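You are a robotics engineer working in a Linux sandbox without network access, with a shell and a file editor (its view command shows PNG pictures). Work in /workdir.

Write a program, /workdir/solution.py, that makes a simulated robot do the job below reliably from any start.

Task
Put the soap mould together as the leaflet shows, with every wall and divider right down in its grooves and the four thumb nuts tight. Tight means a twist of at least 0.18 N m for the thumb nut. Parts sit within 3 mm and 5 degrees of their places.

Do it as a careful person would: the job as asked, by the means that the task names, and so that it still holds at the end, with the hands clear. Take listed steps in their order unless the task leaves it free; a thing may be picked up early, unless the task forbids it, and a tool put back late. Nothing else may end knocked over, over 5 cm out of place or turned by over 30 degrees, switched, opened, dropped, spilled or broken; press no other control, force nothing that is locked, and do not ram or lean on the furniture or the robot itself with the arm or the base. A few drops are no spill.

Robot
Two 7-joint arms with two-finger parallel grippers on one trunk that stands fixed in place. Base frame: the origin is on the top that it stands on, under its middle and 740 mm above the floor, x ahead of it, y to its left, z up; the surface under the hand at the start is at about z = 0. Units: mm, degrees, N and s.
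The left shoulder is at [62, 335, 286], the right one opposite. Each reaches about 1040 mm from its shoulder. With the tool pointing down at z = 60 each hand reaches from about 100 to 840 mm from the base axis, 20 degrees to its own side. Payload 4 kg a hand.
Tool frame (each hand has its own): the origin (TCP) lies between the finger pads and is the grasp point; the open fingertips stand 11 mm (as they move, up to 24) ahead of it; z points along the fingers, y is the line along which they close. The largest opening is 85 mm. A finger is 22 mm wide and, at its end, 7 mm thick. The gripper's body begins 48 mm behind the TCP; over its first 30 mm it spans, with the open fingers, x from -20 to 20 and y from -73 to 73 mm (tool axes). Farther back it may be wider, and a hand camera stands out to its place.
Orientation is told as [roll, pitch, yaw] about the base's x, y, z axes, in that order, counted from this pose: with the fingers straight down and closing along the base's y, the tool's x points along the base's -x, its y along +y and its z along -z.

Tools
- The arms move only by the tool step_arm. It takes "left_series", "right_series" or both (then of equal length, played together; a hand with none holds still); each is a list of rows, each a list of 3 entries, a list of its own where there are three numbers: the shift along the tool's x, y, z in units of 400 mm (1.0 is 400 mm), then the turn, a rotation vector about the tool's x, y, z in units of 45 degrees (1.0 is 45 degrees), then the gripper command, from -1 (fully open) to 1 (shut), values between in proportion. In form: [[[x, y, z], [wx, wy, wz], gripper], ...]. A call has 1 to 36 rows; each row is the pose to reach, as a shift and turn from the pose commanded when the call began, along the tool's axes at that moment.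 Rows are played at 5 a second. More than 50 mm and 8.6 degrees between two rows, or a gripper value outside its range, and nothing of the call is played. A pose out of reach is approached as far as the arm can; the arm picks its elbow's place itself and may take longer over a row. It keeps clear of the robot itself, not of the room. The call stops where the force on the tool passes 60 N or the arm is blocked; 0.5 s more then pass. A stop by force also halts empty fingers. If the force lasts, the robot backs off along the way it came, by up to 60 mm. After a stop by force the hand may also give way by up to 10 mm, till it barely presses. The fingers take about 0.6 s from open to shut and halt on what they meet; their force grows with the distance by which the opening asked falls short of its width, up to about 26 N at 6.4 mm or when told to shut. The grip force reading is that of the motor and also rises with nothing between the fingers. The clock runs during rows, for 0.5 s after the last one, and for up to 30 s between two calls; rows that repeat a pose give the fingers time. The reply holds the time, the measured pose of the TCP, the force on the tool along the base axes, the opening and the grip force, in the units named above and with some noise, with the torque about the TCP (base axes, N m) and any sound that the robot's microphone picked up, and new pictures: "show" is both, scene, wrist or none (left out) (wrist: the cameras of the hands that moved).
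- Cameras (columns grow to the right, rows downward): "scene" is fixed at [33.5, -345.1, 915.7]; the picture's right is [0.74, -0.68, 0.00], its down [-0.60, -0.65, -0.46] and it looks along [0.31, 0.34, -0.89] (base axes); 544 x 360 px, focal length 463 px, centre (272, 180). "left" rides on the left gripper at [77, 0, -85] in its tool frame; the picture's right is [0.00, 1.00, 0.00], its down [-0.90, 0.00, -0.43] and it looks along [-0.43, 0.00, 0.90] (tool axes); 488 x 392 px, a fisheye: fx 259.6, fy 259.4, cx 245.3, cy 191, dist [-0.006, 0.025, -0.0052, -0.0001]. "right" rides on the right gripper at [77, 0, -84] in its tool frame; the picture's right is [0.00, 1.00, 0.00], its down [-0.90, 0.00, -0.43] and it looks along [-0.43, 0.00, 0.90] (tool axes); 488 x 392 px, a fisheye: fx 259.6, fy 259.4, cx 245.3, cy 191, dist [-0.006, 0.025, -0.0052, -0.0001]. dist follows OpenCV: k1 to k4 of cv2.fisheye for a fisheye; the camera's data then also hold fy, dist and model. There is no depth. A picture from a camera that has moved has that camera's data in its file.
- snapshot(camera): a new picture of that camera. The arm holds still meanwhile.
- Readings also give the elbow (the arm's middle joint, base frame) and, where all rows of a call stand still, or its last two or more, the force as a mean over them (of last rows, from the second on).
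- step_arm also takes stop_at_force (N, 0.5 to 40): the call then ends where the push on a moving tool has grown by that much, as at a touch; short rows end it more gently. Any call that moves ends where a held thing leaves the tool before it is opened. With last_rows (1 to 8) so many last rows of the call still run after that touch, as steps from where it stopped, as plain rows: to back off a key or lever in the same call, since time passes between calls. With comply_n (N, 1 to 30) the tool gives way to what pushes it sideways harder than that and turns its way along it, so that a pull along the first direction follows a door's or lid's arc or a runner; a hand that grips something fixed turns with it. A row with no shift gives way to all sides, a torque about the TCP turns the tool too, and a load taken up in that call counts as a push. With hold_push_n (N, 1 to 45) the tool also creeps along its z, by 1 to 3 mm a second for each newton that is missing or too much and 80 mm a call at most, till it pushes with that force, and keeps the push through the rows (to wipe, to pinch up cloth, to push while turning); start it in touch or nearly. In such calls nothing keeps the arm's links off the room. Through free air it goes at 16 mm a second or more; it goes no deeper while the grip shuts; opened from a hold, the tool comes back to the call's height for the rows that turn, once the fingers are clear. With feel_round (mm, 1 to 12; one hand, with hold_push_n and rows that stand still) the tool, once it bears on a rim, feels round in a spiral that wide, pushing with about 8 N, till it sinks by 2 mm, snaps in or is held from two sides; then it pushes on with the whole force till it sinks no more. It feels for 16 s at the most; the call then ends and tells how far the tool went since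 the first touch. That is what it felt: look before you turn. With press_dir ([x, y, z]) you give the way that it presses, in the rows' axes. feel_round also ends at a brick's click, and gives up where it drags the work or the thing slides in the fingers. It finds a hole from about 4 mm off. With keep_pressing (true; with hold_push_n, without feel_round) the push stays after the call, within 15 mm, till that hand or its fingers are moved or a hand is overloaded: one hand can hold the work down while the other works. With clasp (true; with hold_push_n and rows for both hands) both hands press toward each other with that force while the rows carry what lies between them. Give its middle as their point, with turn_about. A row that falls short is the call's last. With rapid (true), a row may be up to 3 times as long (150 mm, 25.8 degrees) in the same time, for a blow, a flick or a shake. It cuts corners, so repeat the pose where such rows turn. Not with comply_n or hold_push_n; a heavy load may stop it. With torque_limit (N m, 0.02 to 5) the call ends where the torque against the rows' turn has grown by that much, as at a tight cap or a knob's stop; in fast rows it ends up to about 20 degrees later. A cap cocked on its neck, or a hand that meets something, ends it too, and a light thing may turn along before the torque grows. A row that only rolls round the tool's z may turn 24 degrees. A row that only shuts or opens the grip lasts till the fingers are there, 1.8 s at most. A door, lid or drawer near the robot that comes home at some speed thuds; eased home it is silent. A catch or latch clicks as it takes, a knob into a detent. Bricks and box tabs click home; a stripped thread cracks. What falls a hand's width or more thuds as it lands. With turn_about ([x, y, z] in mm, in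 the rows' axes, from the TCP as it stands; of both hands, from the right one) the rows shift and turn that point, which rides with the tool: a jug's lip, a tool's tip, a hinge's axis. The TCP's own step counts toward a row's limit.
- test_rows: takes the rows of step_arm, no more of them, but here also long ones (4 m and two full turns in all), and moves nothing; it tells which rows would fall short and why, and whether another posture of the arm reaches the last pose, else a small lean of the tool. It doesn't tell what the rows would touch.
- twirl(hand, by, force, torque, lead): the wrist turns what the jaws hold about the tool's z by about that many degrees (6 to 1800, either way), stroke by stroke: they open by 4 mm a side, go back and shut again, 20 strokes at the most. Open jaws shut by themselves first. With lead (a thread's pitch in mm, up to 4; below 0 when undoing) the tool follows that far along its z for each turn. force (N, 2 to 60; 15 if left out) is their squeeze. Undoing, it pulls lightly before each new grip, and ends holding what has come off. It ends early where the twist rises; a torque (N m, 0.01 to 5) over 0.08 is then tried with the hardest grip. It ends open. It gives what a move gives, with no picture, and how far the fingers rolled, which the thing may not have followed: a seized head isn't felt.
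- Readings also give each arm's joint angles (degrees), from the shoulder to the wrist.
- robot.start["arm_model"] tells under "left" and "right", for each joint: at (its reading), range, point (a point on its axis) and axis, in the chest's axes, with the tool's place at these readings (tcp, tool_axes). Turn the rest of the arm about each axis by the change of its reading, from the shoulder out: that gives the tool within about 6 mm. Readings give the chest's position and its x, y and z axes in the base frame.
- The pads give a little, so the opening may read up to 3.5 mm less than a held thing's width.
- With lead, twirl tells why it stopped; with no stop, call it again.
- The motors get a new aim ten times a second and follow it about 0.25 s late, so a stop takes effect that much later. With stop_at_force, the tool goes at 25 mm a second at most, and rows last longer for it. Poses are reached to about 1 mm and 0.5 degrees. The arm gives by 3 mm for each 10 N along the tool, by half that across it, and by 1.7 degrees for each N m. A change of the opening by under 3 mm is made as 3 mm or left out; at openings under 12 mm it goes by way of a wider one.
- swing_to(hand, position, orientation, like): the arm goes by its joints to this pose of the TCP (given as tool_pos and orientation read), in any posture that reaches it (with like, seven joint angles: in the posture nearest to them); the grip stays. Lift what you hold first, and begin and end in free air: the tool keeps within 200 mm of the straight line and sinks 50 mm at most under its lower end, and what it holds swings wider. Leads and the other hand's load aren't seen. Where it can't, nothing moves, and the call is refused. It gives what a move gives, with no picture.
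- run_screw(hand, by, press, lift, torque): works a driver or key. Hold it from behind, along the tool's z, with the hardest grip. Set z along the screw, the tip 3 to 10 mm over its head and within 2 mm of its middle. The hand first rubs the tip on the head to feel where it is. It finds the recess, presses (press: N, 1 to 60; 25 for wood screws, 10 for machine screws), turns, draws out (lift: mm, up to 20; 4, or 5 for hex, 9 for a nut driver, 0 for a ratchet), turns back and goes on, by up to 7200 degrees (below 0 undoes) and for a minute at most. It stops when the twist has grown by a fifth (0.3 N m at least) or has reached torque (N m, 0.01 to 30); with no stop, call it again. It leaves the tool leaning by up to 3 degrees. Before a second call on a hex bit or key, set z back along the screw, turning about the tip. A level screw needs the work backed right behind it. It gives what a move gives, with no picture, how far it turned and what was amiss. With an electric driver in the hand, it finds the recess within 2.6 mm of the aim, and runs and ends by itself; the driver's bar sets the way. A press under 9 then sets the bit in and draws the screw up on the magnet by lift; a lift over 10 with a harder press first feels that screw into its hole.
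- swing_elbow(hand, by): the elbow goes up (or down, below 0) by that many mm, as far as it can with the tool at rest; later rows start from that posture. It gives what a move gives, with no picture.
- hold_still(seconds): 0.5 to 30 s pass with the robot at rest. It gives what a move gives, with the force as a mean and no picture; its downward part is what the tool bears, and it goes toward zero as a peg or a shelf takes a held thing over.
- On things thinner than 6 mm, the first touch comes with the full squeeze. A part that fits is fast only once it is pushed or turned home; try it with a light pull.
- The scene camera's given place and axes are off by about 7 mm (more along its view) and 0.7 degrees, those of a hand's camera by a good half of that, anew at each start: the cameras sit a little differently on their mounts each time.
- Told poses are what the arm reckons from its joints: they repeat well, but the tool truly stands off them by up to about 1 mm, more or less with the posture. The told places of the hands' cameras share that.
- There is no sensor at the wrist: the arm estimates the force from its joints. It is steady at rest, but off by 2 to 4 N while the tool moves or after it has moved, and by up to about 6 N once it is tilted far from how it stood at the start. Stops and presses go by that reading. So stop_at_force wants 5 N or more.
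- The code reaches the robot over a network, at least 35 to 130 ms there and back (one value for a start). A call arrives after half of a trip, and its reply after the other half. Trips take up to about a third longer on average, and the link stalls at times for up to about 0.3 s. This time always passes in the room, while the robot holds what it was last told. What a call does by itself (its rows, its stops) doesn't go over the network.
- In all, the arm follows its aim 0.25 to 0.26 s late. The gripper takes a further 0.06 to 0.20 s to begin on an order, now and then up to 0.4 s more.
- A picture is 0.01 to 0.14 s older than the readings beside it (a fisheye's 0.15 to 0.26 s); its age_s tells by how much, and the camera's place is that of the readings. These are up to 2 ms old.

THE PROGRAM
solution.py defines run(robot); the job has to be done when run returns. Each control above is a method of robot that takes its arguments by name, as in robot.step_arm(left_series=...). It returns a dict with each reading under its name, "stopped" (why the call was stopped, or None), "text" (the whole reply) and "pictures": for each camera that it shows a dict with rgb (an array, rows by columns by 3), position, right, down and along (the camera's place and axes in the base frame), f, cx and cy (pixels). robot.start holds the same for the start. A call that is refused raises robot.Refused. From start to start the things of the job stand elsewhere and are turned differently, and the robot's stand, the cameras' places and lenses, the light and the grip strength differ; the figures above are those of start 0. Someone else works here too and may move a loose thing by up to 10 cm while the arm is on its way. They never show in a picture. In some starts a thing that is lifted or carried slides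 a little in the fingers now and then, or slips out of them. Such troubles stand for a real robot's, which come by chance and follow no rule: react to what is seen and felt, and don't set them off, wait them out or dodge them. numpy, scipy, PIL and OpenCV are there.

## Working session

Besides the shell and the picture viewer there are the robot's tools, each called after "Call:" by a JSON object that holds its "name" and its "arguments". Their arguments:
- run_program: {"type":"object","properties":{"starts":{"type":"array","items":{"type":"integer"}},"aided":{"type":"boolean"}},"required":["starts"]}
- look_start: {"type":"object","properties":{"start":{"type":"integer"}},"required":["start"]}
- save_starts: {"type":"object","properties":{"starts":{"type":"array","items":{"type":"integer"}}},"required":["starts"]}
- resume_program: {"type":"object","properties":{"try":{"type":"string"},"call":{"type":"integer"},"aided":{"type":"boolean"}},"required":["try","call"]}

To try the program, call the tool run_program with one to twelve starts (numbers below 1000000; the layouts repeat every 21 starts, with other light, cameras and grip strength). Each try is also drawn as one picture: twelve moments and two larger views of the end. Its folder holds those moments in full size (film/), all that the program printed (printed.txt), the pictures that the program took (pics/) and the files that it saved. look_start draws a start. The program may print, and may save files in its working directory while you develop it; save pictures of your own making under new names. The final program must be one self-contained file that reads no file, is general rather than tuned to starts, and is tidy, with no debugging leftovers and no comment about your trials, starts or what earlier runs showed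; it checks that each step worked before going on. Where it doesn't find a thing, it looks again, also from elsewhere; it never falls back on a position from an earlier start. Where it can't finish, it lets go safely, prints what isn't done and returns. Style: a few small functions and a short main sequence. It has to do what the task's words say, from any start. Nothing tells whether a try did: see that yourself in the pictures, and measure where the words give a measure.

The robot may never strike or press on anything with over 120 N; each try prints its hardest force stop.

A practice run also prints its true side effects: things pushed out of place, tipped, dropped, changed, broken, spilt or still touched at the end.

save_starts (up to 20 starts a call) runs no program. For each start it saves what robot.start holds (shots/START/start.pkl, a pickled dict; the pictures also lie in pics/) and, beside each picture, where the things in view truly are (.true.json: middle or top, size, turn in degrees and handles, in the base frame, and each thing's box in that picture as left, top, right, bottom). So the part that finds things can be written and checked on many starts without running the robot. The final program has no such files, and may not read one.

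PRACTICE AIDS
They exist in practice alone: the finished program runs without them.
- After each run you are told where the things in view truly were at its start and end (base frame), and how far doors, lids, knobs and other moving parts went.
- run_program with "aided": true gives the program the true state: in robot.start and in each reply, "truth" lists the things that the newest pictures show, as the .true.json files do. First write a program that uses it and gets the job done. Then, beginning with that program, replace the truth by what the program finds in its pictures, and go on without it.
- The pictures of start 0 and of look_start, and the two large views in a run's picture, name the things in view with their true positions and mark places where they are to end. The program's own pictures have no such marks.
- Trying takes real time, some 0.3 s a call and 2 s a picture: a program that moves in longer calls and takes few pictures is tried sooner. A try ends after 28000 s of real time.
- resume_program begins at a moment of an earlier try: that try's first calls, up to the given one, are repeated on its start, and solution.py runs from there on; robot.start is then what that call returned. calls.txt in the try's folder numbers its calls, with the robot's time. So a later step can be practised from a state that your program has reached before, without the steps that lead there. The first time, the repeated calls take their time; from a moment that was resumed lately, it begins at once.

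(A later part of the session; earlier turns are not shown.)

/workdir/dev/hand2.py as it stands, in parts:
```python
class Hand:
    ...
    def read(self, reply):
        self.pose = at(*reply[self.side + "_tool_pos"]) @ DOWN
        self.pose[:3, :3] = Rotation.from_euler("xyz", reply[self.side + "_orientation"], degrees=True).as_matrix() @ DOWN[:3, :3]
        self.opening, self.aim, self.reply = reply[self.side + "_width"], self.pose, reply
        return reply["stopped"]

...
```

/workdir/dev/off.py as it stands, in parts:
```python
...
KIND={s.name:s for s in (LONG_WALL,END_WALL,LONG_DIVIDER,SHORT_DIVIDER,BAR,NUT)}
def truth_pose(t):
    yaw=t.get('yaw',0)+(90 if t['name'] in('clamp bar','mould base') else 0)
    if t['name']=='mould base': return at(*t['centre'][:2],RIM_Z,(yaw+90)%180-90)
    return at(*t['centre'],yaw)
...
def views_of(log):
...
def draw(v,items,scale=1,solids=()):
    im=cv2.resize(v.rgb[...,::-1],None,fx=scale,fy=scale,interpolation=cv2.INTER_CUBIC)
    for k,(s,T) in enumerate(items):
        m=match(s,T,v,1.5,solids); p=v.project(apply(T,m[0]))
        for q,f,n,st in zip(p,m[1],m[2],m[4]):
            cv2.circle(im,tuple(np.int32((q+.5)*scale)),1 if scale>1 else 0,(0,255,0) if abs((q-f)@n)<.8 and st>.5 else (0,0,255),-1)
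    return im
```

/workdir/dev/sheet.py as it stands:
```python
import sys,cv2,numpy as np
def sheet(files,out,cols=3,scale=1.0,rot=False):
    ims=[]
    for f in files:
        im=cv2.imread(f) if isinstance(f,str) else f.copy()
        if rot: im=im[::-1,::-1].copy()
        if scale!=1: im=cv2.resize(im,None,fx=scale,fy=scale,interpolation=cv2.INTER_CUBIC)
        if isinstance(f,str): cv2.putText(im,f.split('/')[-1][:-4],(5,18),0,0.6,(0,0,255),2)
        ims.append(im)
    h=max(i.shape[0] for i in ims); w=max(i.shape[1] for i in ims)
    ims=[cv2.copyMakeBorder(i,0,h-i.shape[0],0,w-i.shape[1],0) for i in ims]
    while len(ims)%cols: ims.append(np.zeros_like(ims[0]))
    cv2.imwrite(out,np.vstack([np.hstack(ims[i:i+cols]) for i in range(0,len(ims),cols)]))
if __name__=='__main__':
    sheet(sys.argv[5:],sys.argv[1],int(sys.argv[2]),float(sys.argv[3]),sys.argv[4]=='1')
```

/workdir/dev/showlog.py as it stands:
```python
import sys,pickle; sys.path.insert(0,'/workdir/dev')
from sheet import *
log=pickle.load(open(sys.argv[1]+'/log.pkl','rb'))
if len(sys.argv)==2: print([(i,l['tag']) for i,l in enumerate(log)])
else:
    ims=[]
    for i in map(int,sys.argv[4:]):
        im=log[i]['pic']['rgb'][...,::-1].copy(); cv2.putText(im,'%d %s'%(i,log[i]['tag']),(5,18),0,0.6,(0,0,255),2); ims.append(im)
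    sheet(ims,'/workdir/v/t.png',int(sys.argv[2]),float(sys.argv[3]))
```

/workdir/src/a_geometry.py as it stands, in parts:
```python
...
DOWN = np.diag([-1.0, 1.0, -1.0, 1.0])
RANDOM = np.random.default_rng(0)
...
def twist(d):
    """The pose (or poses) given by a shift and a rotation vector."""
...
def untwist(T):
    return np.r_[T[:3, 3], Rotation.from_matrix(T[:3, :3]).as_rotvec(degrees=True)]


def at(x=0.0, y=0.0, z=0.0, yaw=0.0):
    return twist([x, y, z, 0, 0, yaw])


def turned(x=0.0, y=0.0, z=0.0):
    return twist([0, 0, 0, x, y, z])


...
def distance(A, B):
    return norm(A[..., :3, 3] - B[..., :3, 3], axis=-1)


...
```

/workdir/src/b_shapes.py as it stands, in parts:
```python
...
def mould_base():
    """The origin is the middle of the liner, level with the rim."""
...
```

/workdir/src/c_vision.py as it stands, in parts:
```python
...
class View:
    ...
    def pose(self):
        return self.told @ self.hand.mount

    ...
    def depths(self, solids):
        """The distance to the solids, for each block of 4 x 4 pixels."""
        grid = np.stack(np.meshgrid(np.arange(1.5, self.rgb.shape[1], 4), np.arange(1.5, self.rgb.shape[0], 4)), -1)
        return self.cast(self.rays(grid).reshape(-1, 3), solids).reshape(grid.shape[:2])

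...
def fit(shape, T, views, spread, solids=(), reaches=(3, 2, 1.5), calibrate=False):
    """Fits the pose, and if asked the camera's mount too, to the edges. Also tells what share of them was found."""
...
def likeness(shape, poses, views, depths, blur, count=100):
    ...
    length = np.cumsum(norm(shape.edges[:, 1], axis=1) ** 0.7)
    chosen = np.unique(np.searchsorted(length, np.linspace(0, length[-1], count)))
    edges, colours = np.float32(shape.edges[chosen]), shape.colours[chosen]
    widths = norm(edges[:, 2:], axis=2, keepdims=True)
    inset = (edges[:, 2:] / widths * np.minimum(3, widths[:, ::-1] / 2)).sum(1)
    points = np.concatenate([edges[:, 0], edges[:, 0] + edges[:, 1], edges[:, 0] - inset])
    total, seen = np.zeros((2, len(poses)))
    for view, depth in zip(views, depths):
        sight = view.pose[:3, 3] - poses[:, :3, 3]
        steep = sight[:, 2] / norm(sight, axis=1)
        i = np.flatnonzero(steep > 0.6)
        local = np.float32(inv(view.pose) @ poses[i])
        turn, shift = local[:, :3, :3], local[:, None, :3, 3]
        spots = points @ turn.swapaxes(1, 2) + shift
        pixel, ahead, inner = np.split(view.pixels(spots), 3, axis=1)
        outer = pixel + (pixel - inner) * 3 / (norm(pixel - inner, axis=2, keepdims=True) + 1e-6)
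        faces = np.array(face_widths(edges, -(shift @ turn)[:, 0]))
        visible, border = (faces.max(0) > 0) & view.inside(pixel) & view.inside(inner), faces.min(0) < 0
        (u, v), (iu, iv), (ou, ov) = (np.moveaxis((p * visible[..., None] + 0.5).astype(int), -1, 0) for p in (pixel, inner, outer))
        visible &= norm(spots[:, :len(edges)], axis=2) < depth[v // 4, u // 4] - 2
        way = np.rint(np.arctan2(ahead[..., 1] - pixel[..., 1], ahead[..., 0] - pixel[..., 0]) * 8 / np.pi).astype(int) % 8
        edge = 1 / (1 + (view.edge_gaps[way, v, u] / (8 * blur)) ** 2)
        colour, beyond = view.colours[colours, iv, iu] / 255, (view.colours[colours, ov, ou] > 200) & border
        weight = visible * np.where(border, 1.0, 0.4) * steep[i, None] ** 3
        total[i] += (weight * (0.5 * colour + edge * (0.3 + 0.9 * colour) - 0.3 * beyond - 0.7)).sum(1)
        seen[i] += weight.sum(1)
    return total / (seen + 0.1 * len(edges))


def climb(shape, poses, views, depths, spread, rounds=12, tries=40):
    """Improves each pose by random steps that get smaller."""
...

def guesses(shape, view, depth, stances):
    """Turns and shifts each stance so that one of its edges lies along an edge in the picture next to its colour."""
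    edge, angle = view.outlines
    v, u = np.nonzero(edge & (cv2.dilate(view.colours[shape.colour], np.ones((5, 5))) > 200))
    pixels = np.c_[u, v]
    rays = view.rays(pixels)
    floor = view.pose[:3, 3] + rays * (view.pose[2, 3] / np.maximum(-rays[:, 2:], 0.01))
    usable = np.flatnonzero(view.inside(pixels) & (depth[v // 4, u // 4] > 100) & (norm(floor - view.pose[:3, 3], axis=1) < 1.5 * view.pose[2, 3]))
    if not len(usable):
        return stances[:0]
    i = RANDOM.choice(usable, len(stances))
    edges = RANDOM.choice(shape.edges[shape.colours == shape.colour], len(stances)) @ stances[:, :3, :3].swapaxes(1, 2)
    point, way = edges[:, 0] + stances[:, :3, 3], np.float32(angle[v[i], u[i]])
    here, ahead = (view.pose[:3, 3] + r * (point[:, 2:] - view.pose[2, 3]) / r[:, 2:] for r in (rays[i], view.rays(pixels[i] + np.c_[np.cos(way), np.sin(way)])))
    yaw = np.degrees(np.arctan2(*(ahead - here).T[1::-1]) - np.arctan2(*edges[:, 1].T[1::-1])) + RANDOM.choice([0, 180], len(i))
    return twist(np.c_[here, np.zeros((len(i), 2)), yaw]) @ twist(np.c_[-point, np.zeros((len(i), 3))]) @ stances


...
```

```bash
cd /workdir; sed -n 1,200p dev/t3.py | grep -n -i -B3 -A12 "twirl" | head -70; grep -h -i "twirl\|rolled\|twist" runs/009_start2/printed.txt runs/009_start15/printed.txt runs/009_start16/printed.txt | cut -c1-420 | head -24
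```

```text
32-        if n!=16:
33-            r=h.play([np.zeros(6)]*3,hold_push_n=6,feel_round=3); print(extra(r),untwist(inv(P)@h.pose),state(h))
34-        for by,lead in {16:((360,1.0),(720,1.0),(1800,1.0)),2:((360,2.0),(720,2.0)),15:((-360,-1.0),(720,1.5))}[n][:3 if k==0 else 1]:
35:            t0=time.time(); r=h.read(robot.twirl(hand='left',by=by,lead=lead,force=15,torque=0.25)); print(by,lead,extra(r),untwist(inv(P)@h.pose),state(h),'real %.0f'%(time.time()-t0))
36:            v=look(h,'twirled'); print(nuts_of(v),[(t['centre'],t['yaw']) for t in v.truth if t['name']=='mould base'][:1])
37-        h.open_to(45); h.move(shifted(h.pose,(0,0,40)))
38-def expH(robot):
39-    L,R=Hand(robot,'left'),Hand(robot,'right')
40-    L.travel(frame([400,200,250],180,DOWN),180,250); R.travel(frame([400,-200,250],-180,DOWN),-180,250)
41-    rx=lambda a:Rotation.from_euler('x',a,degrees=True).as_matrix()
42-    for first,second in ((L,R),):
43-        C=np.array([400,0,200.])
44-        A=frame(C+[-25,0,0],axes=rx(-45)@frame(yaw=180,axes=DOWN)[:3,:3])@frame([0,0,-16])
45-        B=frame(C+[20,0,0],axes=rx(45)@frame(yaw=180,axes=DOWN)[:3,:3])@frame([0,0,-16])
46-        L.grip=1-2*42/85; R.grip=1-2*20/85
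47-        print(L.move(A@frame([0,0,-80])),L.move(A)); print(R.move(B@frame([0,0,-90])))
48-        for dx in (40,20,10,0,-10,-20): print(dx+45,test(R,shifted(B,(dx,0,0))))
360 2.0 ['t: 64.8', 'fingers rolled: 360.0', 'strokes: 3'] [ -1.94  -0.02  10.5    0.63   0.31 179.95] z=112.90 f=[-0.4 -0.7 -2.5] m=[-0.04, -0.14, 0.03] w=42.0 ff=0.0 real 72
720 2.0 ['t: 124.3', 'fingers rolled: 720.0', 'strokes: 6'] [  -2.04   -0.22   12.4    -1.09   -1.1  -179.34] z=111.00 f=[-1.6 -0.7 -1.8] m=[-0.05, -0.3, 0.04] w=42.0 ff=0.0 real 113
360 2.0 ['t: 184.7', 'fingers rolled: 360.0', 'strokes: 3'] [   0.65    0.37    9.7    -1.1    -0.47 -179.8 ] z=113.00 f=[-0.5  0.3 -4. ] m=[-0.26, -0.09, -0.09] w=42.0 ff=0.1 real 95
-360 -1.0 ['t: 61.3', 'fingers rolled: -20.0', 'strokes: 2', 'stopped: the twist at the wrist rose to the torque asked for'] [ -0.87   0.19   8.9   -0.06   0.59 -25.25] z=113.50 f=[0.7 0.  0.4] m=[-0.17, 0.05, -0.27] w=41.7 ff=0.0 real 62
720 1.5 ['t: 112.8', 'fingers rolled: 720.0', 'strokes: 5'] [ -1.07  -0.11  10.6    0.74   0.4  155.45] z=111.80 f=[-0.8 -0.8  0.1] m=[0.02, -0.11, -0.17] w=38.9 ff=0.1 real 117
360 1.0 ['t: 62.4', 'fingers rolled: 360.0', 'strokes: 3'] [ -0.45  -0.     9.5    0.94  -0.16 179.99] z=113.30 f=[-0.9 -0.2  1. ] m=[0.08, -0.16, 0.0] w=41.9 ff=0.1 real 85
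720 1.0 ['t: 122.6', 'fingers rolled: 720.0', 'strokes: 6'] [  -0.35   -0.1    11.1    -1.25   -0.   -179.61] z=111.70 f=[-0.7 -0.4 -1.3] m=[0.09, -0.15, -0.06] w=41.9 ff=0.0 real 139
1800 1.0 ['t: 184.2', 'fingers rolled: 810.0', 'strokes: 6'] [ -0.35   0.31  13.9   -0.39  -0.55 -89.61] z=108.90 f=[ 0.3 -1.   0.4] m=[0.09, -0.06, -0.2] w=41.9 ff=0.0 real 168
360 1.0 ['t: 245.6', 'fingers rolled: 360.0', 'strokes: 3'] [ -0.21   0.11   9.5   -0.    -0.47 179.46] z=113.10 f=[-0.6 -0.3  0.5] m=[0.09, -0.12, -0.05] w=41.2 ff=0.1 real 60
```

```bash
cd /workdir; python3 dev/showlog.py runs/008_start36 | cut -c1-1200;  python3 dev/showlog.py runs/007_start13 | cut -c1-1500; python3 - <<'E'
import pickle
l=pickle.load(open('/workdir/runs/008_start36/log.pkl','rb')); print({k:type(v).__name__ for k,v in l[10].items()})
E
```

```text
[(0, 'cal'), (1, 'cal'), (2, 'cal'), (3, 'pre long wall'), (4, 'top long wall'), (5, 'far long wall'), (6, 'low long wall'), (7, 'pre long wall'), (8, 'top long wall'), (9, 'far long wall'), (10, 'low long wall'), (11, 'pre long divider'), (12, 'top long divider'), (13, 'far long divider'), (14, 'low long divider'), (15, 'pre short divider'), (16, 'top short divider'), (17, 'far short divider'), (18, 'low short divider'), (19, 'pre thumb nut'), (20, 'top thumb nut'), (21, 'pre thumb nut'), (22, 'top thumb nut'), (23, 'far thumb nut'), (24, 'low thumb nut'), (25, 'pre thumb nut'), (26, 'top thumb nut'), (27, 'far thumb nut'), (28, 'low thumb nut'), (29, 'pre thumb nut'), (30, 'top thumb nut'), (31, 'far thumb nut'), (32, 'low thumb nut'), (33, 'cal'), (34, 'cal'), (35, 'cal'), (36, 'pre end wall'), (37, 'top end wall'), (38, 'far end wall'), (39, 'pre clamp bar'), (40, 'top clamp bar'), (41, 'far clamp bar'), (42, 'low clamp bar'), (43, 'pre end wall'),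 (44, 'top end wall'), (45, 'far end wall'), (46, 'low end wall'), (47, 'pre clamp bar'), (48, 'top clamp bar'), (49, 'far clamp bar'), (50, 'low clamp bar'), (51, 'pre short divider'), (52, 'top short divider'), (53, 'far short divid
[(0, 'cal'), (1, 'cal'), (2, 'cal'), (3, 'cal'), (4, 'cal'), (5, 'cal'), (6, 'cal'), (7, 'cal'), (8, 'pre long wall'), (9, 'hover long wall'), (10, 'held long wall'), (11, 'over long wall'), (12, 'over long wall'), (13, 'placed long wall'), (14, 'pre long wall'), (15, 'hover long wall'), (16, 'held long wall'), (17, 'over long wall'), (18, 'over long wall'), (19, 'stuck long wall'), (20, 'placed long wall'), (21, 'pre end wall'), (22, 'hover end wall'), (23, 'held end wall'), (24, 'over end wall'), (25, 'over end wall'), (26, 'placed end wall'), (27, 'pre end wall'), (28, 'hover end wall'), (29, 'held end wall'), (30, 'over end wall'), (31, 'over end wall'), (32, 'placed end wall'), (33, 'pre long divider'), (34, 'hover long divider'), (35, 'held long divider'), (36, 'over long divider'), (37, 'over long divider'), (38, 'placed long divider'), (39, 'pre short divider'), (40, 'hover short divider'), (41, 'held short divider'), (42, 'over short divider'), (43, 'over short divider'), (44, 'placed short divider'), (45, 'pre short divider'), (46, 'hover short divider'), (47, 'held short divider'), (48, 'over short divider'), (49, 'over short divider'), (50, 'stuck short divider'), (51, 'placed short divider'), (52, 'pre short divider'), (53, 'hover short divider'), (54, 'held short divider'), (55, 'over short divider'), (56, 'over short divider'), (57, 'stuck short divider'), (58, 'placed short divider'), (59, 'pre clamp bar'), (60, 'hover clamp bar'), (61, 'held clamp bar'), (62,
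{'tag': 'str', 'pic': 'dict', 'tool': 'ndarray', 'opening': 'float', 'side': 'str', 'mount': 'ndarray', 'truth': 'list', 't': 'float'}
```

```bash
cd /workdir; python3 - <<'E'
p='src/c_vision.py'; s=open(p).read()
s=s.replace('''        sight = view.pose[:3, 3] - poses[:, :3, 3]
        steep = sight[:, 2] / norm(sight, axis=1)
        i = np.flatnonzero(steep > 0.6)
''','''        away = distance(view.pose, poses)
        i = np.flatnonzero(away < 600)
''').replace("* steep[i, None] ** 3","* (350 / np.maximum(away[i, None], 250)) ** 3")
s=s.replace('''def guesses(''','''def refine(shape, T, views, solids, spread):
    """The pose near T that fits the pictures best, and the share of its edges that were found."""
    poses, scores = climb(shape, np.tile(T, (5, 1, 1)), views, [view.depths(solids) for view in views], np.array(spread))
    return fit(shape, poses[scores.argmax()], views, spread, solids)


def guesses(''')
open(p,'w').write(s)
E
cat > dev/s7.py <<'E'
exec(open('/workdir/dev/off.py').read())
ims=[]
for d in sys.argv[1:]:
    log=pickle.load(open(d+'/log.pkl','rb')); hands,vs=views_of(log)
    print(d)
    for v in vs:
        tag,_,name=v.tag.partition(' ')
        if tag not in('top','far','low','held','over') or v.opening<2: continue
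        s=KIND[name]; ts=[t for t in v.l['truth'] if t['name']==name]
        if not ts: continue
        t=min(ts,key=lambda t:distance(truth_pose(t),v.tool))
        if distance(truth_pose(t),v.tool)>60: continue
        G=inv(v.tool)@truth_pose(t)
        P=v.tool@at(*G[:3,3])@DOWN; 
        if s in(LONG_WALL,END_WALL) and (P[:3,1]@truth_pose(t)[:3,1])<0: P=P@turned(z=180)
        P0=P@twist(RANDOM.uniform(-1,1,6)*[4,0,8,0,4,0]); t0=time.time()
        T,q=refine(s,P0,[v],[],(5,0.7,7,0.7,5,0.5))
        e=untwist(inv(P)@T)
        if tag in('top','low','over'): print(' %-14s %-4s G %s tilt %d | err %s q %.2f %.1fs'%(name,tag,G[:3,3].round(1),t['tilt'],e.round(1),q,time.time()-t0))
E
python3 dev/s7.py runs/008_start{36,55}
```

```text
runs/008_start36
 long wall      top  G [ 1.1 -0.9 20.6] tilt 0 | err [-2.8 -0.3  1.5  0.8  0.5 -0.1] q 0.85 0.4s
 long wall      low  G [ 1.  -0.9 25.1] tilt 0 | err [-0.9 -0.4  4.6  0.   3.4 -0.3] q 0.67 0.3s
 long wall      top  G [ 1.5 -0.9 19.9] tilt 0 | err [ 0.3  0.   2.5  2.1  2.  -0.1] q 0.75 0.3s
 long wall      low  G [ 1.  -0.6 26.2] tilt 0 | err [ 0.2 -0.1 -1.5  0.4 -1.  -0.1] q 0.79 0.3s
 long divider   top  G [ 1.3 -0.5 21.3] tilt 0 | err [-2.9 -0.   5.  -0.2  3.   0.1] q 0.82 0.3s
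 long divider   low  G [ 0.2 -1.6 21.1] tilt 0 | err [-3.3  1.2  0.8 -0.6 -7.4 -0.2] q 0.64 0.3s
 short divider  top  G [-15.5  -0.   21.9] tilt 0 | err [-0.6 -0.2  5.8  0.6  1.3 -0. ] q 0.77 0.3s
 short divider  low  G [-16.3  -0.8  21.4] tilt 1 | err [-1.8  0.7  5.   0.8 -1.5 -0. ] q 0.72 0.3s
 thumb nut      top  G [ 1.1 -1.3 18.2] tilt 0 | err [ 0.8  1.2  2.1  0.4 -2.1  1.3] q 0.98 0.3s
 thumb nut      low  G [ 0.6 -2.3 17.4] tilt 0 | err [ 0.2  2.1  1.4  0.3 -2.2  0.2] q 0.96 0.3s
 thumb nut      top  G [-0.9 -2.1 18.2] tilt 2 | err [ 1.1  1.9  1.3 -0.3 -0.3 -0. ] q 0.91 0.3s
 thumb nut      low  G [-1.3 -2.5 18.1] tilt 1 | err [ 0.8  2.3  1.  -0.5 -0.5  0.4] q 0.92 0.3s
 thumb nut      top  G [-0.1 -1.6 17.5] tilt 0 | err [ 1.2  1.4  1.6 -0.1 -1.7  0.4] q 0.98 0.3s
 thumb nut      low  G [ 0.3 -1.8 17.5] tilt 0 | err [ 1.8  1.6  1.6  0.1 -2.   0.4] q 0.96 0.3s
 end wall       top  G [-0.2 -0.5 20.6] tilt 0 | err [-1.3 -0.8  1.4  0.  -0.5 -0.2] q 0.93 0.3s
 clamp bar      top  G [-0.4  0.4 16.8] tilt 0 | err [-1.5 -1.4  0.6  0.5 -0.5  0. ] q 0.92 0.3s
 clamp bar      low  G [-0.2 -0.2 17.3] tilt 0 | err [-1.3 -0.9  0.8 -0.  -0.7  0. ] q 0.87 0.3s
 end wall       top  G [ 0.1  0.1 20.7] tilt 0 | err [-0.5  1.2  4.8 -0.7  4.7 -0.4] q 0.87 0.3s
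 end wall       low  G [-0.4 -0.3 20.4] tilt 0 | err [ 1.8  0.8  1.3 -0.1  0.3 -0. ] q 0.81 0.3s
 clamp bar      top  G [-0.  -0.3 17.9] tilt 0 | err [-1.5 -0.9  0.7  0.5 -0.2 -0.1] q 0.86 0.3s
 clamp bar      low  G [-0.2 -0.1 20.3] tilt 0 | err [-1.4 -1.   0.3  0.  -0.2  0. ] q 0.90 0.3s
 short divider  top  G [-17.5  -0.3  21. ] tilt 0 | err [-2.6 -1.   6.4  0.2 -1.5 -0. ] q 0.89 0.3s
 short divider  low  G [-17.2  -0.2  21.2] tilt 0 | err [-1.9 -1.   6.   0.3  1.4  0. ] q 0.92 0.3s
 short divider  top  G [-16.6   0.1  21.5] tilt 0 | err [-1.4 -1.3  4.   0.2  1.5  0.1] q 0.88 0.3s
 short divider  low  G [-16.9  -0.   22. ] tilt 0 | err [-1.9 -1.1  5.5  0.4  1.4  0.1] q 0.89 0.3s
runs/008_start55
 long wall      top  G [ 0.5  0.1 19.3] tilt 0 | err [ 4.9  1.   0.8  2.1 -0.1 -0.1] q 0.75 0.3s
 long wall      low  G [ 0.2  0.3 19.6] tilt 0 | err [-2.   0.2  1.9 -0.5 -0.2 -0.1] q 0.84 0.3s
 long wall      top  G [ 0.1  0.  20.8] tilt 0 | err [ 0.1 -0.  -0.7 -0.5 -1.2 -0.2] q 0.84 0.3s
 long wall      low  G [ 0.3 -0.2 19.9] tilt 0 | err [-5.5  0.1 -2.1 -0.1 -2.2 -0.2] q 0.73 0.3s
 long divider   top  G [ 0.8  0.1 21. ] tilt 0 | err [-3.6  0.   1.3  0.4 -2.2  0. ] q 0.77 0.3s
 long divider   low  G [ 0.2 -0.  21. ] tilt 0 | err [-6.3  0.1  5.5  0.3 -2.9  0. ] q 0.76 0.3s
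 short divider  top  G [-16.8   0.1  20.8] tilt 0 | err [11.4 -0.4  0.3 -0.7 -1.3  0.1] q 0.62 0.3s
 short divider  low  G [-16.9  -0.   21. ] tilt 0 | err [ 1.7 -0.2  3.2 -0.6 -5.1  0.1] q 0.69 0.3s
 thumb nut      top  G [-0.3  0.5 17.4] tilt 1 | err [-0.5 -0.6  2.1  0.1 -2.8  0.5] q 0.96 0.3s
 thumb nut      low  G [ 0.  -0.1 17.2] tilt 1 | err [-0.4  0.   2.1 -0.2 -2.9  0.4] q 0.98 0.3s
 thumb nut      top  G [-0.1  0.5 18.4] tilt 1 | err [-0.1 -0.5  1.9  1.1 -3.  -0. ] q 0.96 0.3s
 thumb nut      low  G [-0.8  0.7 18.6] tilt 1 | err [-0.7 -0.8  1.6  0.7 -2.5  0.1] q 0.94 0.3s
 thumb nut      top  G [-0.5  0.3 18. ] tilt 2 | err [-0.3 -0.4  1.2  0.4 -2.5 -1.4] q 0.95 0.3s
 thumb nut      low  G [-0.8  0.2 18.6] tilt 2 | err [-0.8 -0.2  1.9  0.7 -1.8 -0.2] q 0.96 0.3s
 end wall       top  G [-1.   0.1 22.5] tilt 0 | err [ 3.6 -0.6  4.2  1.  -6.2  0.8] q 0.89 0.3s
 end wall       low  G [-0.9 -0.3 22.4] tilt 0 | err [ 1.1 -0.5  0.9  0.1 -0.2  0.9] q 0.85 0.3s
 clamp bar      top  G [ 0.6 -0.6 17.5] tilt 0 | err [ 1.2 -0.3  0.5  0.3  0.2  0.8] q 0.91 0.3s
 clamp bar      low  G [ 0.5 -0.8 17.2] tilt 0 | err [ 1.1 -0.1 -0.9 -0.3  1.   0.9] q 0.95 0.3s
 end wall       top  G [ 0.5 -0.1 19.8] tilt 0 | err [-0.8  0.8  1.2  0.3  0.3  0.8] q 0.90 0.3s
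 end wall       low  G [ 0.3 -0.2 20.3] tilt 0 | err [-0.5  0.7  1.5  0.4  0.2  0.7] q 0.83 0.3s
 clamp bar      top  G [ 0.7 -0.4 17. ] tilt 1 | err [ 0.6 -0.7 -0.9  0.1  0.4  0.8] q 0.91 0.3s
 clamp bar      low  G [ 1.2 -0.1 17.8] tilt 0 | err [ 1.1 -0.8 -0.8  0.6  0.8  0.9] q 0.88 0.3s
 short divider  top  G [-16.8   0.2  20.9] tilt 0 | err [-0.5 -1.   2.6 -0.4 -6.3  0.8] q 0.90 0.3s
 short divider  low  G [-16.4  -0.8  21.1] tilt 0 | err [ 1.9  0.1 -1.7 -0.4 -0.5  0.9] q 0.86 0.3s
 short divider  top  G [-16.4  -0.   21. ] tilt 0 | err [15.6 -0.5  6.3  0.4  8.8  0.7] q 0.70 0.3s
 short divider  low  G [-16.9  -0.6  21.2] tilt 1 | err [ 4.8 -0.   5.1 -0.5 -4.4  0.8] q 0.78 0.3s
```

```bash
cd /workdir; cat > dev/s8.py <<'E'
exec(open('/workdir/dev/off.py').read())
ims=[]
d=sys.argv[1]
log=pickle.load(open(d+'/log.pkl','rb')); hands,vs=views_of(log)
B=mould_base()
for side in hands:
    cv=[v for v in vs if v.tag=='cal' and v.side==side]; tb=truth_pose([t for t in cv[0].l['truth'] if t['name']=='mould base'][0]); m0=untwist(hands[side].mount)
    base,q=fit(B,tb,cv,(20,20,0,0,0,10),reaches=(12,8,5,3,2,1.5),calibrate=True); print(m0,untwist(hands[side].mount),q,untwist(inv(tb)@base))
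for i in map(int,sys.argv[2:]):
    v=vs[i]; tag,_,name=v.tag.partition(' ')
    s=KIND[name]; t=min([t for t in v.l['truth'] if t['name']==name],key=lambda t:distance(truth_pose(t),v.tool))
    G=inv(v.tool)@truth_pose(t); P=v.tool@at(*G[:3,3])@DOWN
    if s in(LONG_WALL,END_WALL) and (P[:3,1]@truth_pose(t)[:3,1])<0: P=P@turned(z=180)
    T,q=fit(s,P,[v],(5,0.7,7,0.7,5,0.5),reaches=(6,4,3,2,1.5)); print(v.tag,untwist(inv(P)@T),q)
    a=cv2.resize(v.rgb[...,::-1],None,fx=2.5,fy=2.5,interpolation=cv2.INTER_CUBIC); b=draw(v,[(s,T)],2.5)
    ims+=[a[:800,520:710],b[:800,520:710]]
sheet(ims,'v/t.png',8,1)
E
python3 dev/s8.py runs/008_start36 6 14 18 46
```

```text
[-2.51 -1.98  2.63  0.14  0.05 -0.05] [-2.53 -1.96  2.64  0.15  0.05 -0.04] 0.9998237852841778 [-1.17 -0.62 -0.    0.    0.   -0.05]
[-1.96  0.77  5.09  0.04  0.02  0.29] [-1.89  0.61  5.03 -0.    0.01  0.26] 1.0 [ 1.42  1.18  0.    0.   -0.    0.07]
low long wall [ 0.22 -0.65 -1.11 -0.09 -1.07 -0.11] 0.7864807971797714
low long divider [-4.06  1.57  2.98  0.6   3.99  0.15] 0.7788915725715169
low short divider [-1.99  0.32  6.19  0.11 -1.64 -0.12] 0.8242505812150541
low end wall [ 1.91  0.72  1.4  -0.08  0.3   0.01] 0.801204904388795
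```

View /workdir/v/t.png

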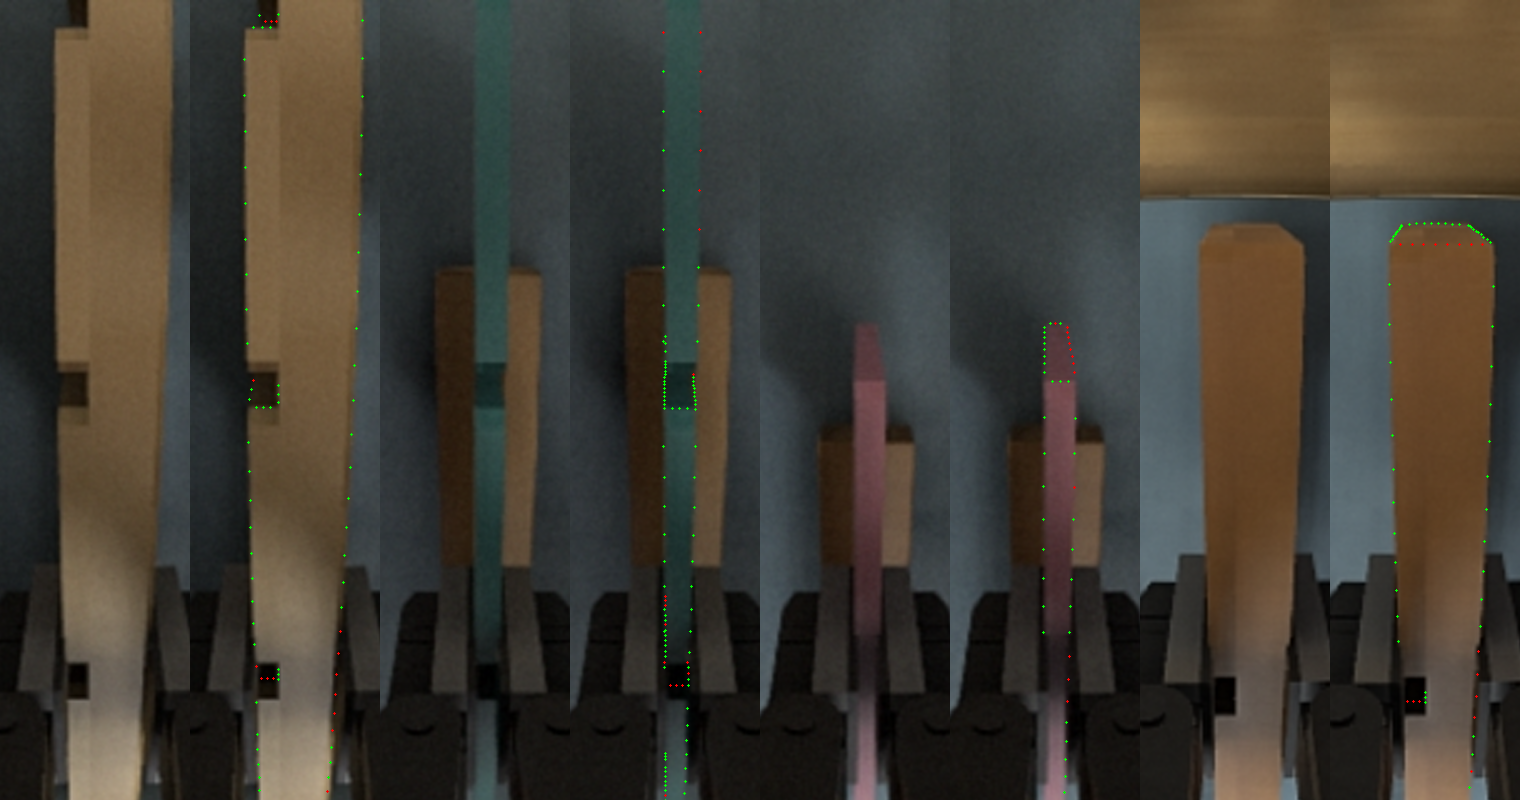

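```bash
cd /workdir; cat > dev/s7.py <<'E'
exec(open('/workdir/dev/off.py').read())
ims=[]; R={}
for d in sys.argv[1:]:
    log=pickle.load(open(d+'/log.pkl','rb')); hands,vs=views_of(log); B=mould_base(); off={}
    for side in hands:
        cv=[v for v in vs if v.tag=='cal' and v.side==side]; tb=truth_pose([t for t in cv[0].l['truth'] if t['name']=='mould base'][0])
        base,q=fit(B,tb,cv,(20,20,0,0,0,10),reaches=(12,8,5,3,2,1.5),calibrate=True); off[side]=at(*(base[:3,3]-tb[:3,3]))
    for v in vs:
        tag,_,name=v.tag.partition(' ')
        if tag not in('top','far','low','held','over') or v.opening<2: continue
        s=KIND[name]; ts=[t for t in v.l['truth'] if t['name']==name]
        if not ts: continue
        t=min(ts,key=lambda t:distance(truth_pose(t),v.tool))
        if distance(truth_pose(t),v.tool)>60 or t['tilt']>1: continue
        G=inv(v.tool)@off[v.side]@truth_pose(t)
        P=v.tool@at(*G[:3,3])@DOWN; 
        if s in(LONG_WALL,END_WALL) and (P[:3,1]@truth_pose(t)[:3,1])<0: P=P@turned(z=180)
        ps=0.3+0.25*abs(G[0,3])*(abs(G[0,3])>5)
        C=inv(P)@v.tool@at(z=8)@DOWN
        P0=P@C@twist([0,0,RANDOM.uniform(0,8),0,RANDOM.uniform(-ps,ps),0])@inv(C); t0=time.time()
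        T1,q1=fit(s,P,[v],(2,0.7,0.01,0.7,0.01,0.5),reaches=(5,3,2,1.5))
        P0=P0@at(*untwist(inv(P)@T1)[:2])
        T,q=refine(s,P0,[v],[],(0.5,0.5,7,0.5,ps,0.3))
        R.setdefault(name,[]).append(np.r_[untwist(inv(P)@T1)[[0,1]],q1,untwist(inv(T1)@T)[[0,2,4]],q])
for k,a in R.items():
    a=np.array(a); print(k,len(a),'\n  mean',a.mean(0),'\n  sd  ',a.std(0),'\n  worst',abs(a).max(0)[3:6],'minq',a[:,[2,6]].min(0))
E
python3 dev/s7.py runs/008_start{36,55,2,6,7,12,17,34}
```

```text
long wall 46 
  mean [-0.02 -0.25  0.84 -0.42  0.81  0.15  0.82] 
  sd   [0.52 0.37 0.06 0.74 1.05 0.42 0.06] 
  worst [2.45 4.1  0.86] minq [0.65 0.63]
long divider 24 
  mean [ 0.08  0.22  0.78 -0.24  0.5   0.05  0.78] 
  sd   [0.56 0.39 0.09 0.75 3.07 0.34 0.08] 
  worst [2.09 6.18 0.73] minq [0.63 0.63]
short divider 69 
  mean [ 0.04  0.08  0.76  0.17  3.83 -0.29  0.76] 
  sd   [0.8  0.39 0.12 0.76 4.9  5.19 0.16] 
  worst [ 1.98 17.62 23.32] minq [0.37 0.24]
thumb nut 62 
  mean [ 0.47  0.32  0.68 -1.08  1.81 -0.74  0.94] 
  sd   [0.43 0.52 0.09 0.27 0.48 0.32 0.03] 
  worst [1.6  2.75 1.75] minq [0.57 0.82]
end wall 46 
  mean [ 0.04  0.06  0.69  0.08 -1.46  0.85  0.71] 
  sd   [0.86 0.45 0.31 0.55 8.31 2.82 0.29] 
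  worst [ 2.46 28.55 14.86] minq [0.09 0.15]
clamp bar 45 
  mean [-0.1  -0.15  0.75 -0.14 -0.99 -0.88  0.78] 
  sd   [0.6  0.77 0.25 0.59 4.59 3.77 0.22] 
  worst [ 2.26 15.1  14.29] minq [0.17 0.17]
```

```bash
cd /workdir; sed -i "s|^        R.setdefault|        if q1<0.55 or abs(untwist(inv(T1)@T)[2])>4: print(d[-7:],vs.index(v),v.tag,v.side,G[:3,3],untwist(inv(P)@T1)[[0,1]],round(q1,2),untwist(inv(T1)@T)[[0,2,4]],round(q,2))\n        R.setdefault|; s|off\[side\]=at(\*(base\[:3,3\]-tb\[:3,3\]))|off[side]=at(*(base[:3,3]-tb[:3,3])); print(d,side,q) if q<0.9 else 0|" dev/s7.py; python3 dev/s7.py runs/008_start{36,55,2,6,7,12,17,34} | grep -v "^  " | head -70 | cut -c1-130
```

```text
start36 16 top short divider left [-16.63   0.58  21.94] [-0.74 -0.95] 0.72 [ 0.84 13.18 -8.61] 0.71
start36 18 low short divider left [-17.51  -0.2   21.38] [-2.45 -0.16] 0.81 [0.04 4.15 1.24] 0.66
start36 52 top short divider right [-16.05  -1.51  21.02] [-0.44  0.54] 0.9 [-0.64  5.71 -1.5 ] 0.92
start36 56 top short divider right [-15.21  -1.06  21.51] [-0.29  0.05] 0.89 [-0.36  4.75 -1.46] 0.9
start36 58 low short divider right [-15.48  -1.2   22.06] [-0.41  0.16] 0.85 [ 0.73 11.15 -6.08] 0.74
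start55 14 low long divider left [ 0.35 -0.28 20.99] [-0.26  0.53] 0.82 [-1.15  4.17 -0.25] 0.78
start55 41 low end wall right [-3.61 -1.08 22.4 ] [-1.67 -0.07] 0.85 [0.61 7.23 0.07] 0.45
start55 55 top short divider right [-19.54  -0.63  20.95] [ 0.63 -0.28] 0.84 [ 0.68  6.22 -8.51] 0.79
start55 57 low short divider right [-19.17  -1.6   21.06] [-1.75  0.64] 0.85 [0.35 6.13 0.71] 0.84
start55 61 low short divider right [-19.66  -1.47  21.16] [0.56 0.52] 0.82 [ 1.28  8.54 -5.81] 0.79
_start2 13 far long divider left [ 0.59  0.81 21.48] [-0.2   0.09] 0.76 [-0.68  4.65  0.01] 0.82
_start2 14 low long divider left [ 0.1  -0.04 21.09] [0.09 0.78] 0.65 [-2.09  6.18 -0.42] 0.63
_start2 16 top short divider left [-16.23   0.16  20.72] [-0.22  0.23] 0.67 [-0.55  8.16  1.88] 0.69
_start2 50 top short divider right [-19.05  -0.07  20.87] [-0.03  0.26] 0.81 [-0.26  4.47  1.3 ] 0.85
_start2 52 low short divider right [-19.01  -0.05  21.18] [0.08 0.27] 0.74 [ 1.26  7.95 -7.52] 0.67
_start6 16 top short divider left [-18.06   0.24  21.23] [0.24 0.42] 0.78 [-1.98  4.1  -5.76] 0.7
_start6 40 far end wall right [ 0.11  0.56 20.52] [ 0.06 -0.12] 0.79 [0.47 4.32 0.29] 0.71
_start6 41 low end wall right [-0.39  0.12 20.34] [-0.05  0.39] 0.79 [-0.06  4.23  0.03] 0.66
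_start6 55 top short divider right [-17.52   1.03  20.78] [-0.99 -0.58] 0.72 [-1.25  8.85 -2.09] 0.9
_start6 57 low short divider right [-16.79   0.47  21.34] [-0.08 -0.08] 0.81 [0.08 5.53 1.01] 0.84
runs/008_start7 right 0.46704709554682966
_start7 13 far long divider left [-0.24  0.09 21.16] [0.4  0.85] 0.65 [-1.61  5.87 -0.38] 0.76
_start7 16 top short divider left [-16.55   0.49  20.8 ] [0.24 0.2 ] 0.69 [-1.43 10.   -3.39] 0.74
_start7 18 low short divider left [-15.69   0.6   20.86] [ 0.44 -0.03] 0.74 [-0.88  6.64 -1.52] 0.87
_start7 39 top end wall right [ 5.54 -3.84 20.03] [ 1.26 -0.95] 0.18 [ 0.03 -9.74  1.68] 0.19
_start7 40 far end wall right [ 5.85 -3.87 19.74] [ 1.55 -0.77] 0.3 [ 0.19 -0.68 -0.57] 0.24
_start7 41 low end wall right [ 5.47 -3.77 19.87] [ 0.61 -1.06] 0.18 [  0.16 -12.66   4.24] 0.15
_start7 45 top end wall right [ 5.83 -3.57 19.95] [-1.21  0.36] 0.09 [  1.66 -24.39   3.11] 0.34
_start7 46 far end wall right [ 5.9  -3.67 19.12] [-1.42 -0.65] 0.24 [  0.2  -28.55  -0.98] 0.29
_start7 47 low end wall right [ 5.74 -3.73 20.02] [-1.43 -0.2 ] 0.15 [  1.11 -25.17  -1.99] 0.26
_start7 49 top clamp bar right [ 5.89 -2.73 17.78] [-1.14  0.94] 0.23 [ -1.68 -15.1   -2.46] 0.22
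_start7 50 far clamp bar right [ 6.08 -2.94 17.56] [-0.92  0.59] 0.26 [-0.84 -4.02 -2.45] 0.17
_start7 51 low clamp bar right [ 5.79 -3.67 17.36] [-1.23  1.24] 0.17 [-0.65 -4.01 -2.22] 0.18
_start7 57 top short divider right [-11.54  -3.69  21.04] [ 0.55 -0.37] 0.6 [-0.6  14.64 -3.7 ] 0.24
_start7 58 far short divider right [-10.88  -4.07  20.4 ] [-0.51 -0.07] 0.45 [-0.12  1.19 -0.84] 0.47
_start7 59 low short divider right [-11.28  -3.29  21.24] [2.36 1.08] 0.37 [-1.1  14.06 -7.16] 0.29
start12 5 far long wall left [-0.22 -0.18 20.47] [-0.03 -0.57] 0.75 [-0.74  4.1   0.43] 0.63
start12 53 top short divider right [-15.29  -1.27  21.7 ] [0.05 0.32] 0.84 [-0.43  4.75 -1.49] 0.88
start12 55 low short divider right [-15.85  -0.89  20.49] [0.05 0.11] 0.79 [ 0.94 11.62 -4.24] 0.78
start12 57 top short divider right [-14.63  -1.81  20.71] [-0.09  0.95] 0.86 [0.32 4.55 1.26] 0.94
start12 59 low short divider right [-15.01  -1.2   20.92] [-0.37  0.34] 0.8 [ 0.19  9.21 -4.37] 0.73
start17 14 low long divider left [-0.05  0.09 21.3 ] [0.74 0.11] 0.84 [-1.28  4.2  -0.26] 0.84
start17 16 top short divider left [-17.01  -0.11  21.4 ] [-0.34  0.35] 0.69 [-0.29  5.1  -1.8 ] 0.86
start17 53 top short divider right [-15.65  -1.51  21.25] [ 0.93 -0.41] 0.73 [-0.69  6.84  5.58] 0.75
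start17 57 top short divider right [-17.02  -1.14  20.94] [ 0.76 -0.62] 0.86 [-0.67  4.43  1.28] 0.9
start17 59 low short divider right [-17.13  -1.68  21.33] [-0.21  0.14] 0.81 [ 1.42  6.31 -4.92] 0.79
start34 12 top long divider left [ 0.85 -0.04 20.72] [-0.27  0.44] 0.79 [-0.82 -5.36  0.2 ] 0.79
start34 13 far long divider left [ 1.82  0.09 20.37] [1.17 0.25] 0.85 [-0.46  5.42 -0.2 ] 0.78
start34 17 far short divider left [-15.43  -0.25  20.76] [0.25 0.27] 0.68 [ 1.14 -4.28  2.83] 0.74
start34 18 low short divider left [-15.2    0.06  21.39] [-0.28  0.25] 0.6 [ 0.96  6.44 -4.23] 0.66
start34 37 top end wall right [-9.6   2.65 20.05] [-0.56  0.42] 0.15 [ -0.23 -23.04   2.4 ] 0.23
start34 38 far end wall right [-9.59  3.54 19.82] [-0.62 -0.22] 0.18 [0.   1.2  0.58] 0.21
start34 39 low end wall right [-9.99  2.4  19.62] [0.03 0.6 ] 0.17 [ 0.57 -2.65 -1.37] 0.56
start34 41 top clamp bar right [-9.24  2.84 17.57] [ 0.67 -1.43] 0.28 [0.15 7.69 7.94] 0.48
start34 42 far clamp bar right [-10.06   2.72  17.65] [-0.1  -1.62] 0.25 [  0.82 -14.53 -12.68] 0.46
start34 43 low clamp bar right [-9.43  2.94 17.02] [ 0.72 -1.79] 0.29 [-0.05 -2.16  0.16] 0.3
start34 45 top end wall right [-10.35   2.92  19.92] [ 1.3  -0.03] 0.22 [-0.67 -7.73  3.18] 0.26
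start34 46 far end wall right [-10.76   3.12  19.98] [0.38 0.06] 0.19 [ 2.46 12.94 10.98] 0.26
start34 47 low end wall right [-10.29   2.79  20.47] [-0.53  0.02] 0.21 [-1.48  9.03 14.86] 0.18
start34 49 top clamp bar right [-9.67  2.77 17.17] [ 0.88 -2.14] 0.26 [ -0.23 -12.78 -14.29] 0.47
start34 50 far clamp bar right [-10.33   3.62  17.92] [-0.03 -2.04] 0.24 [  0.41 -14.57 -13.65] 0.43
start34 51 low clamp bar right [-9.73  2.45 17.48] [ 0.62 -1.47] 0.32 [1.02 8.5  6.06] 0.48
start34 53 top short divider right [-26.32   2.85  20.54] [2.47 0.31] 0.81 [-0.88  9.23 23.32] 0.43
start34 54 far short divider right [-26.96   3.2   21.57] [-1.43 -0.14] 0.67 [ 1.21  9.93 18.58] 0.49
start34 55 low short divider right [-26.63   3.32  20.63] [-0.21  0.13] 0.54 [-0.   17.62 -6.01] 0.69
start34 57 top short divider right [-27.67   3.31  21.08] [ 1.32 -0.16] 0.74 [ 0.38  9.6  -1.19] 0.77
start34 58 far short divider right [-27.9    3.64  20.49] [-0.68 -0.57] 0.64 [ 0.32 -6.36 11.51] 0.3
start34 59 low short divider right [-27.47   3.26  21.39] [-0.18 -0.01] 0.47 [ 1.14  7.06 -7.52] 0.58
long wall 46 
long divider 24 
```

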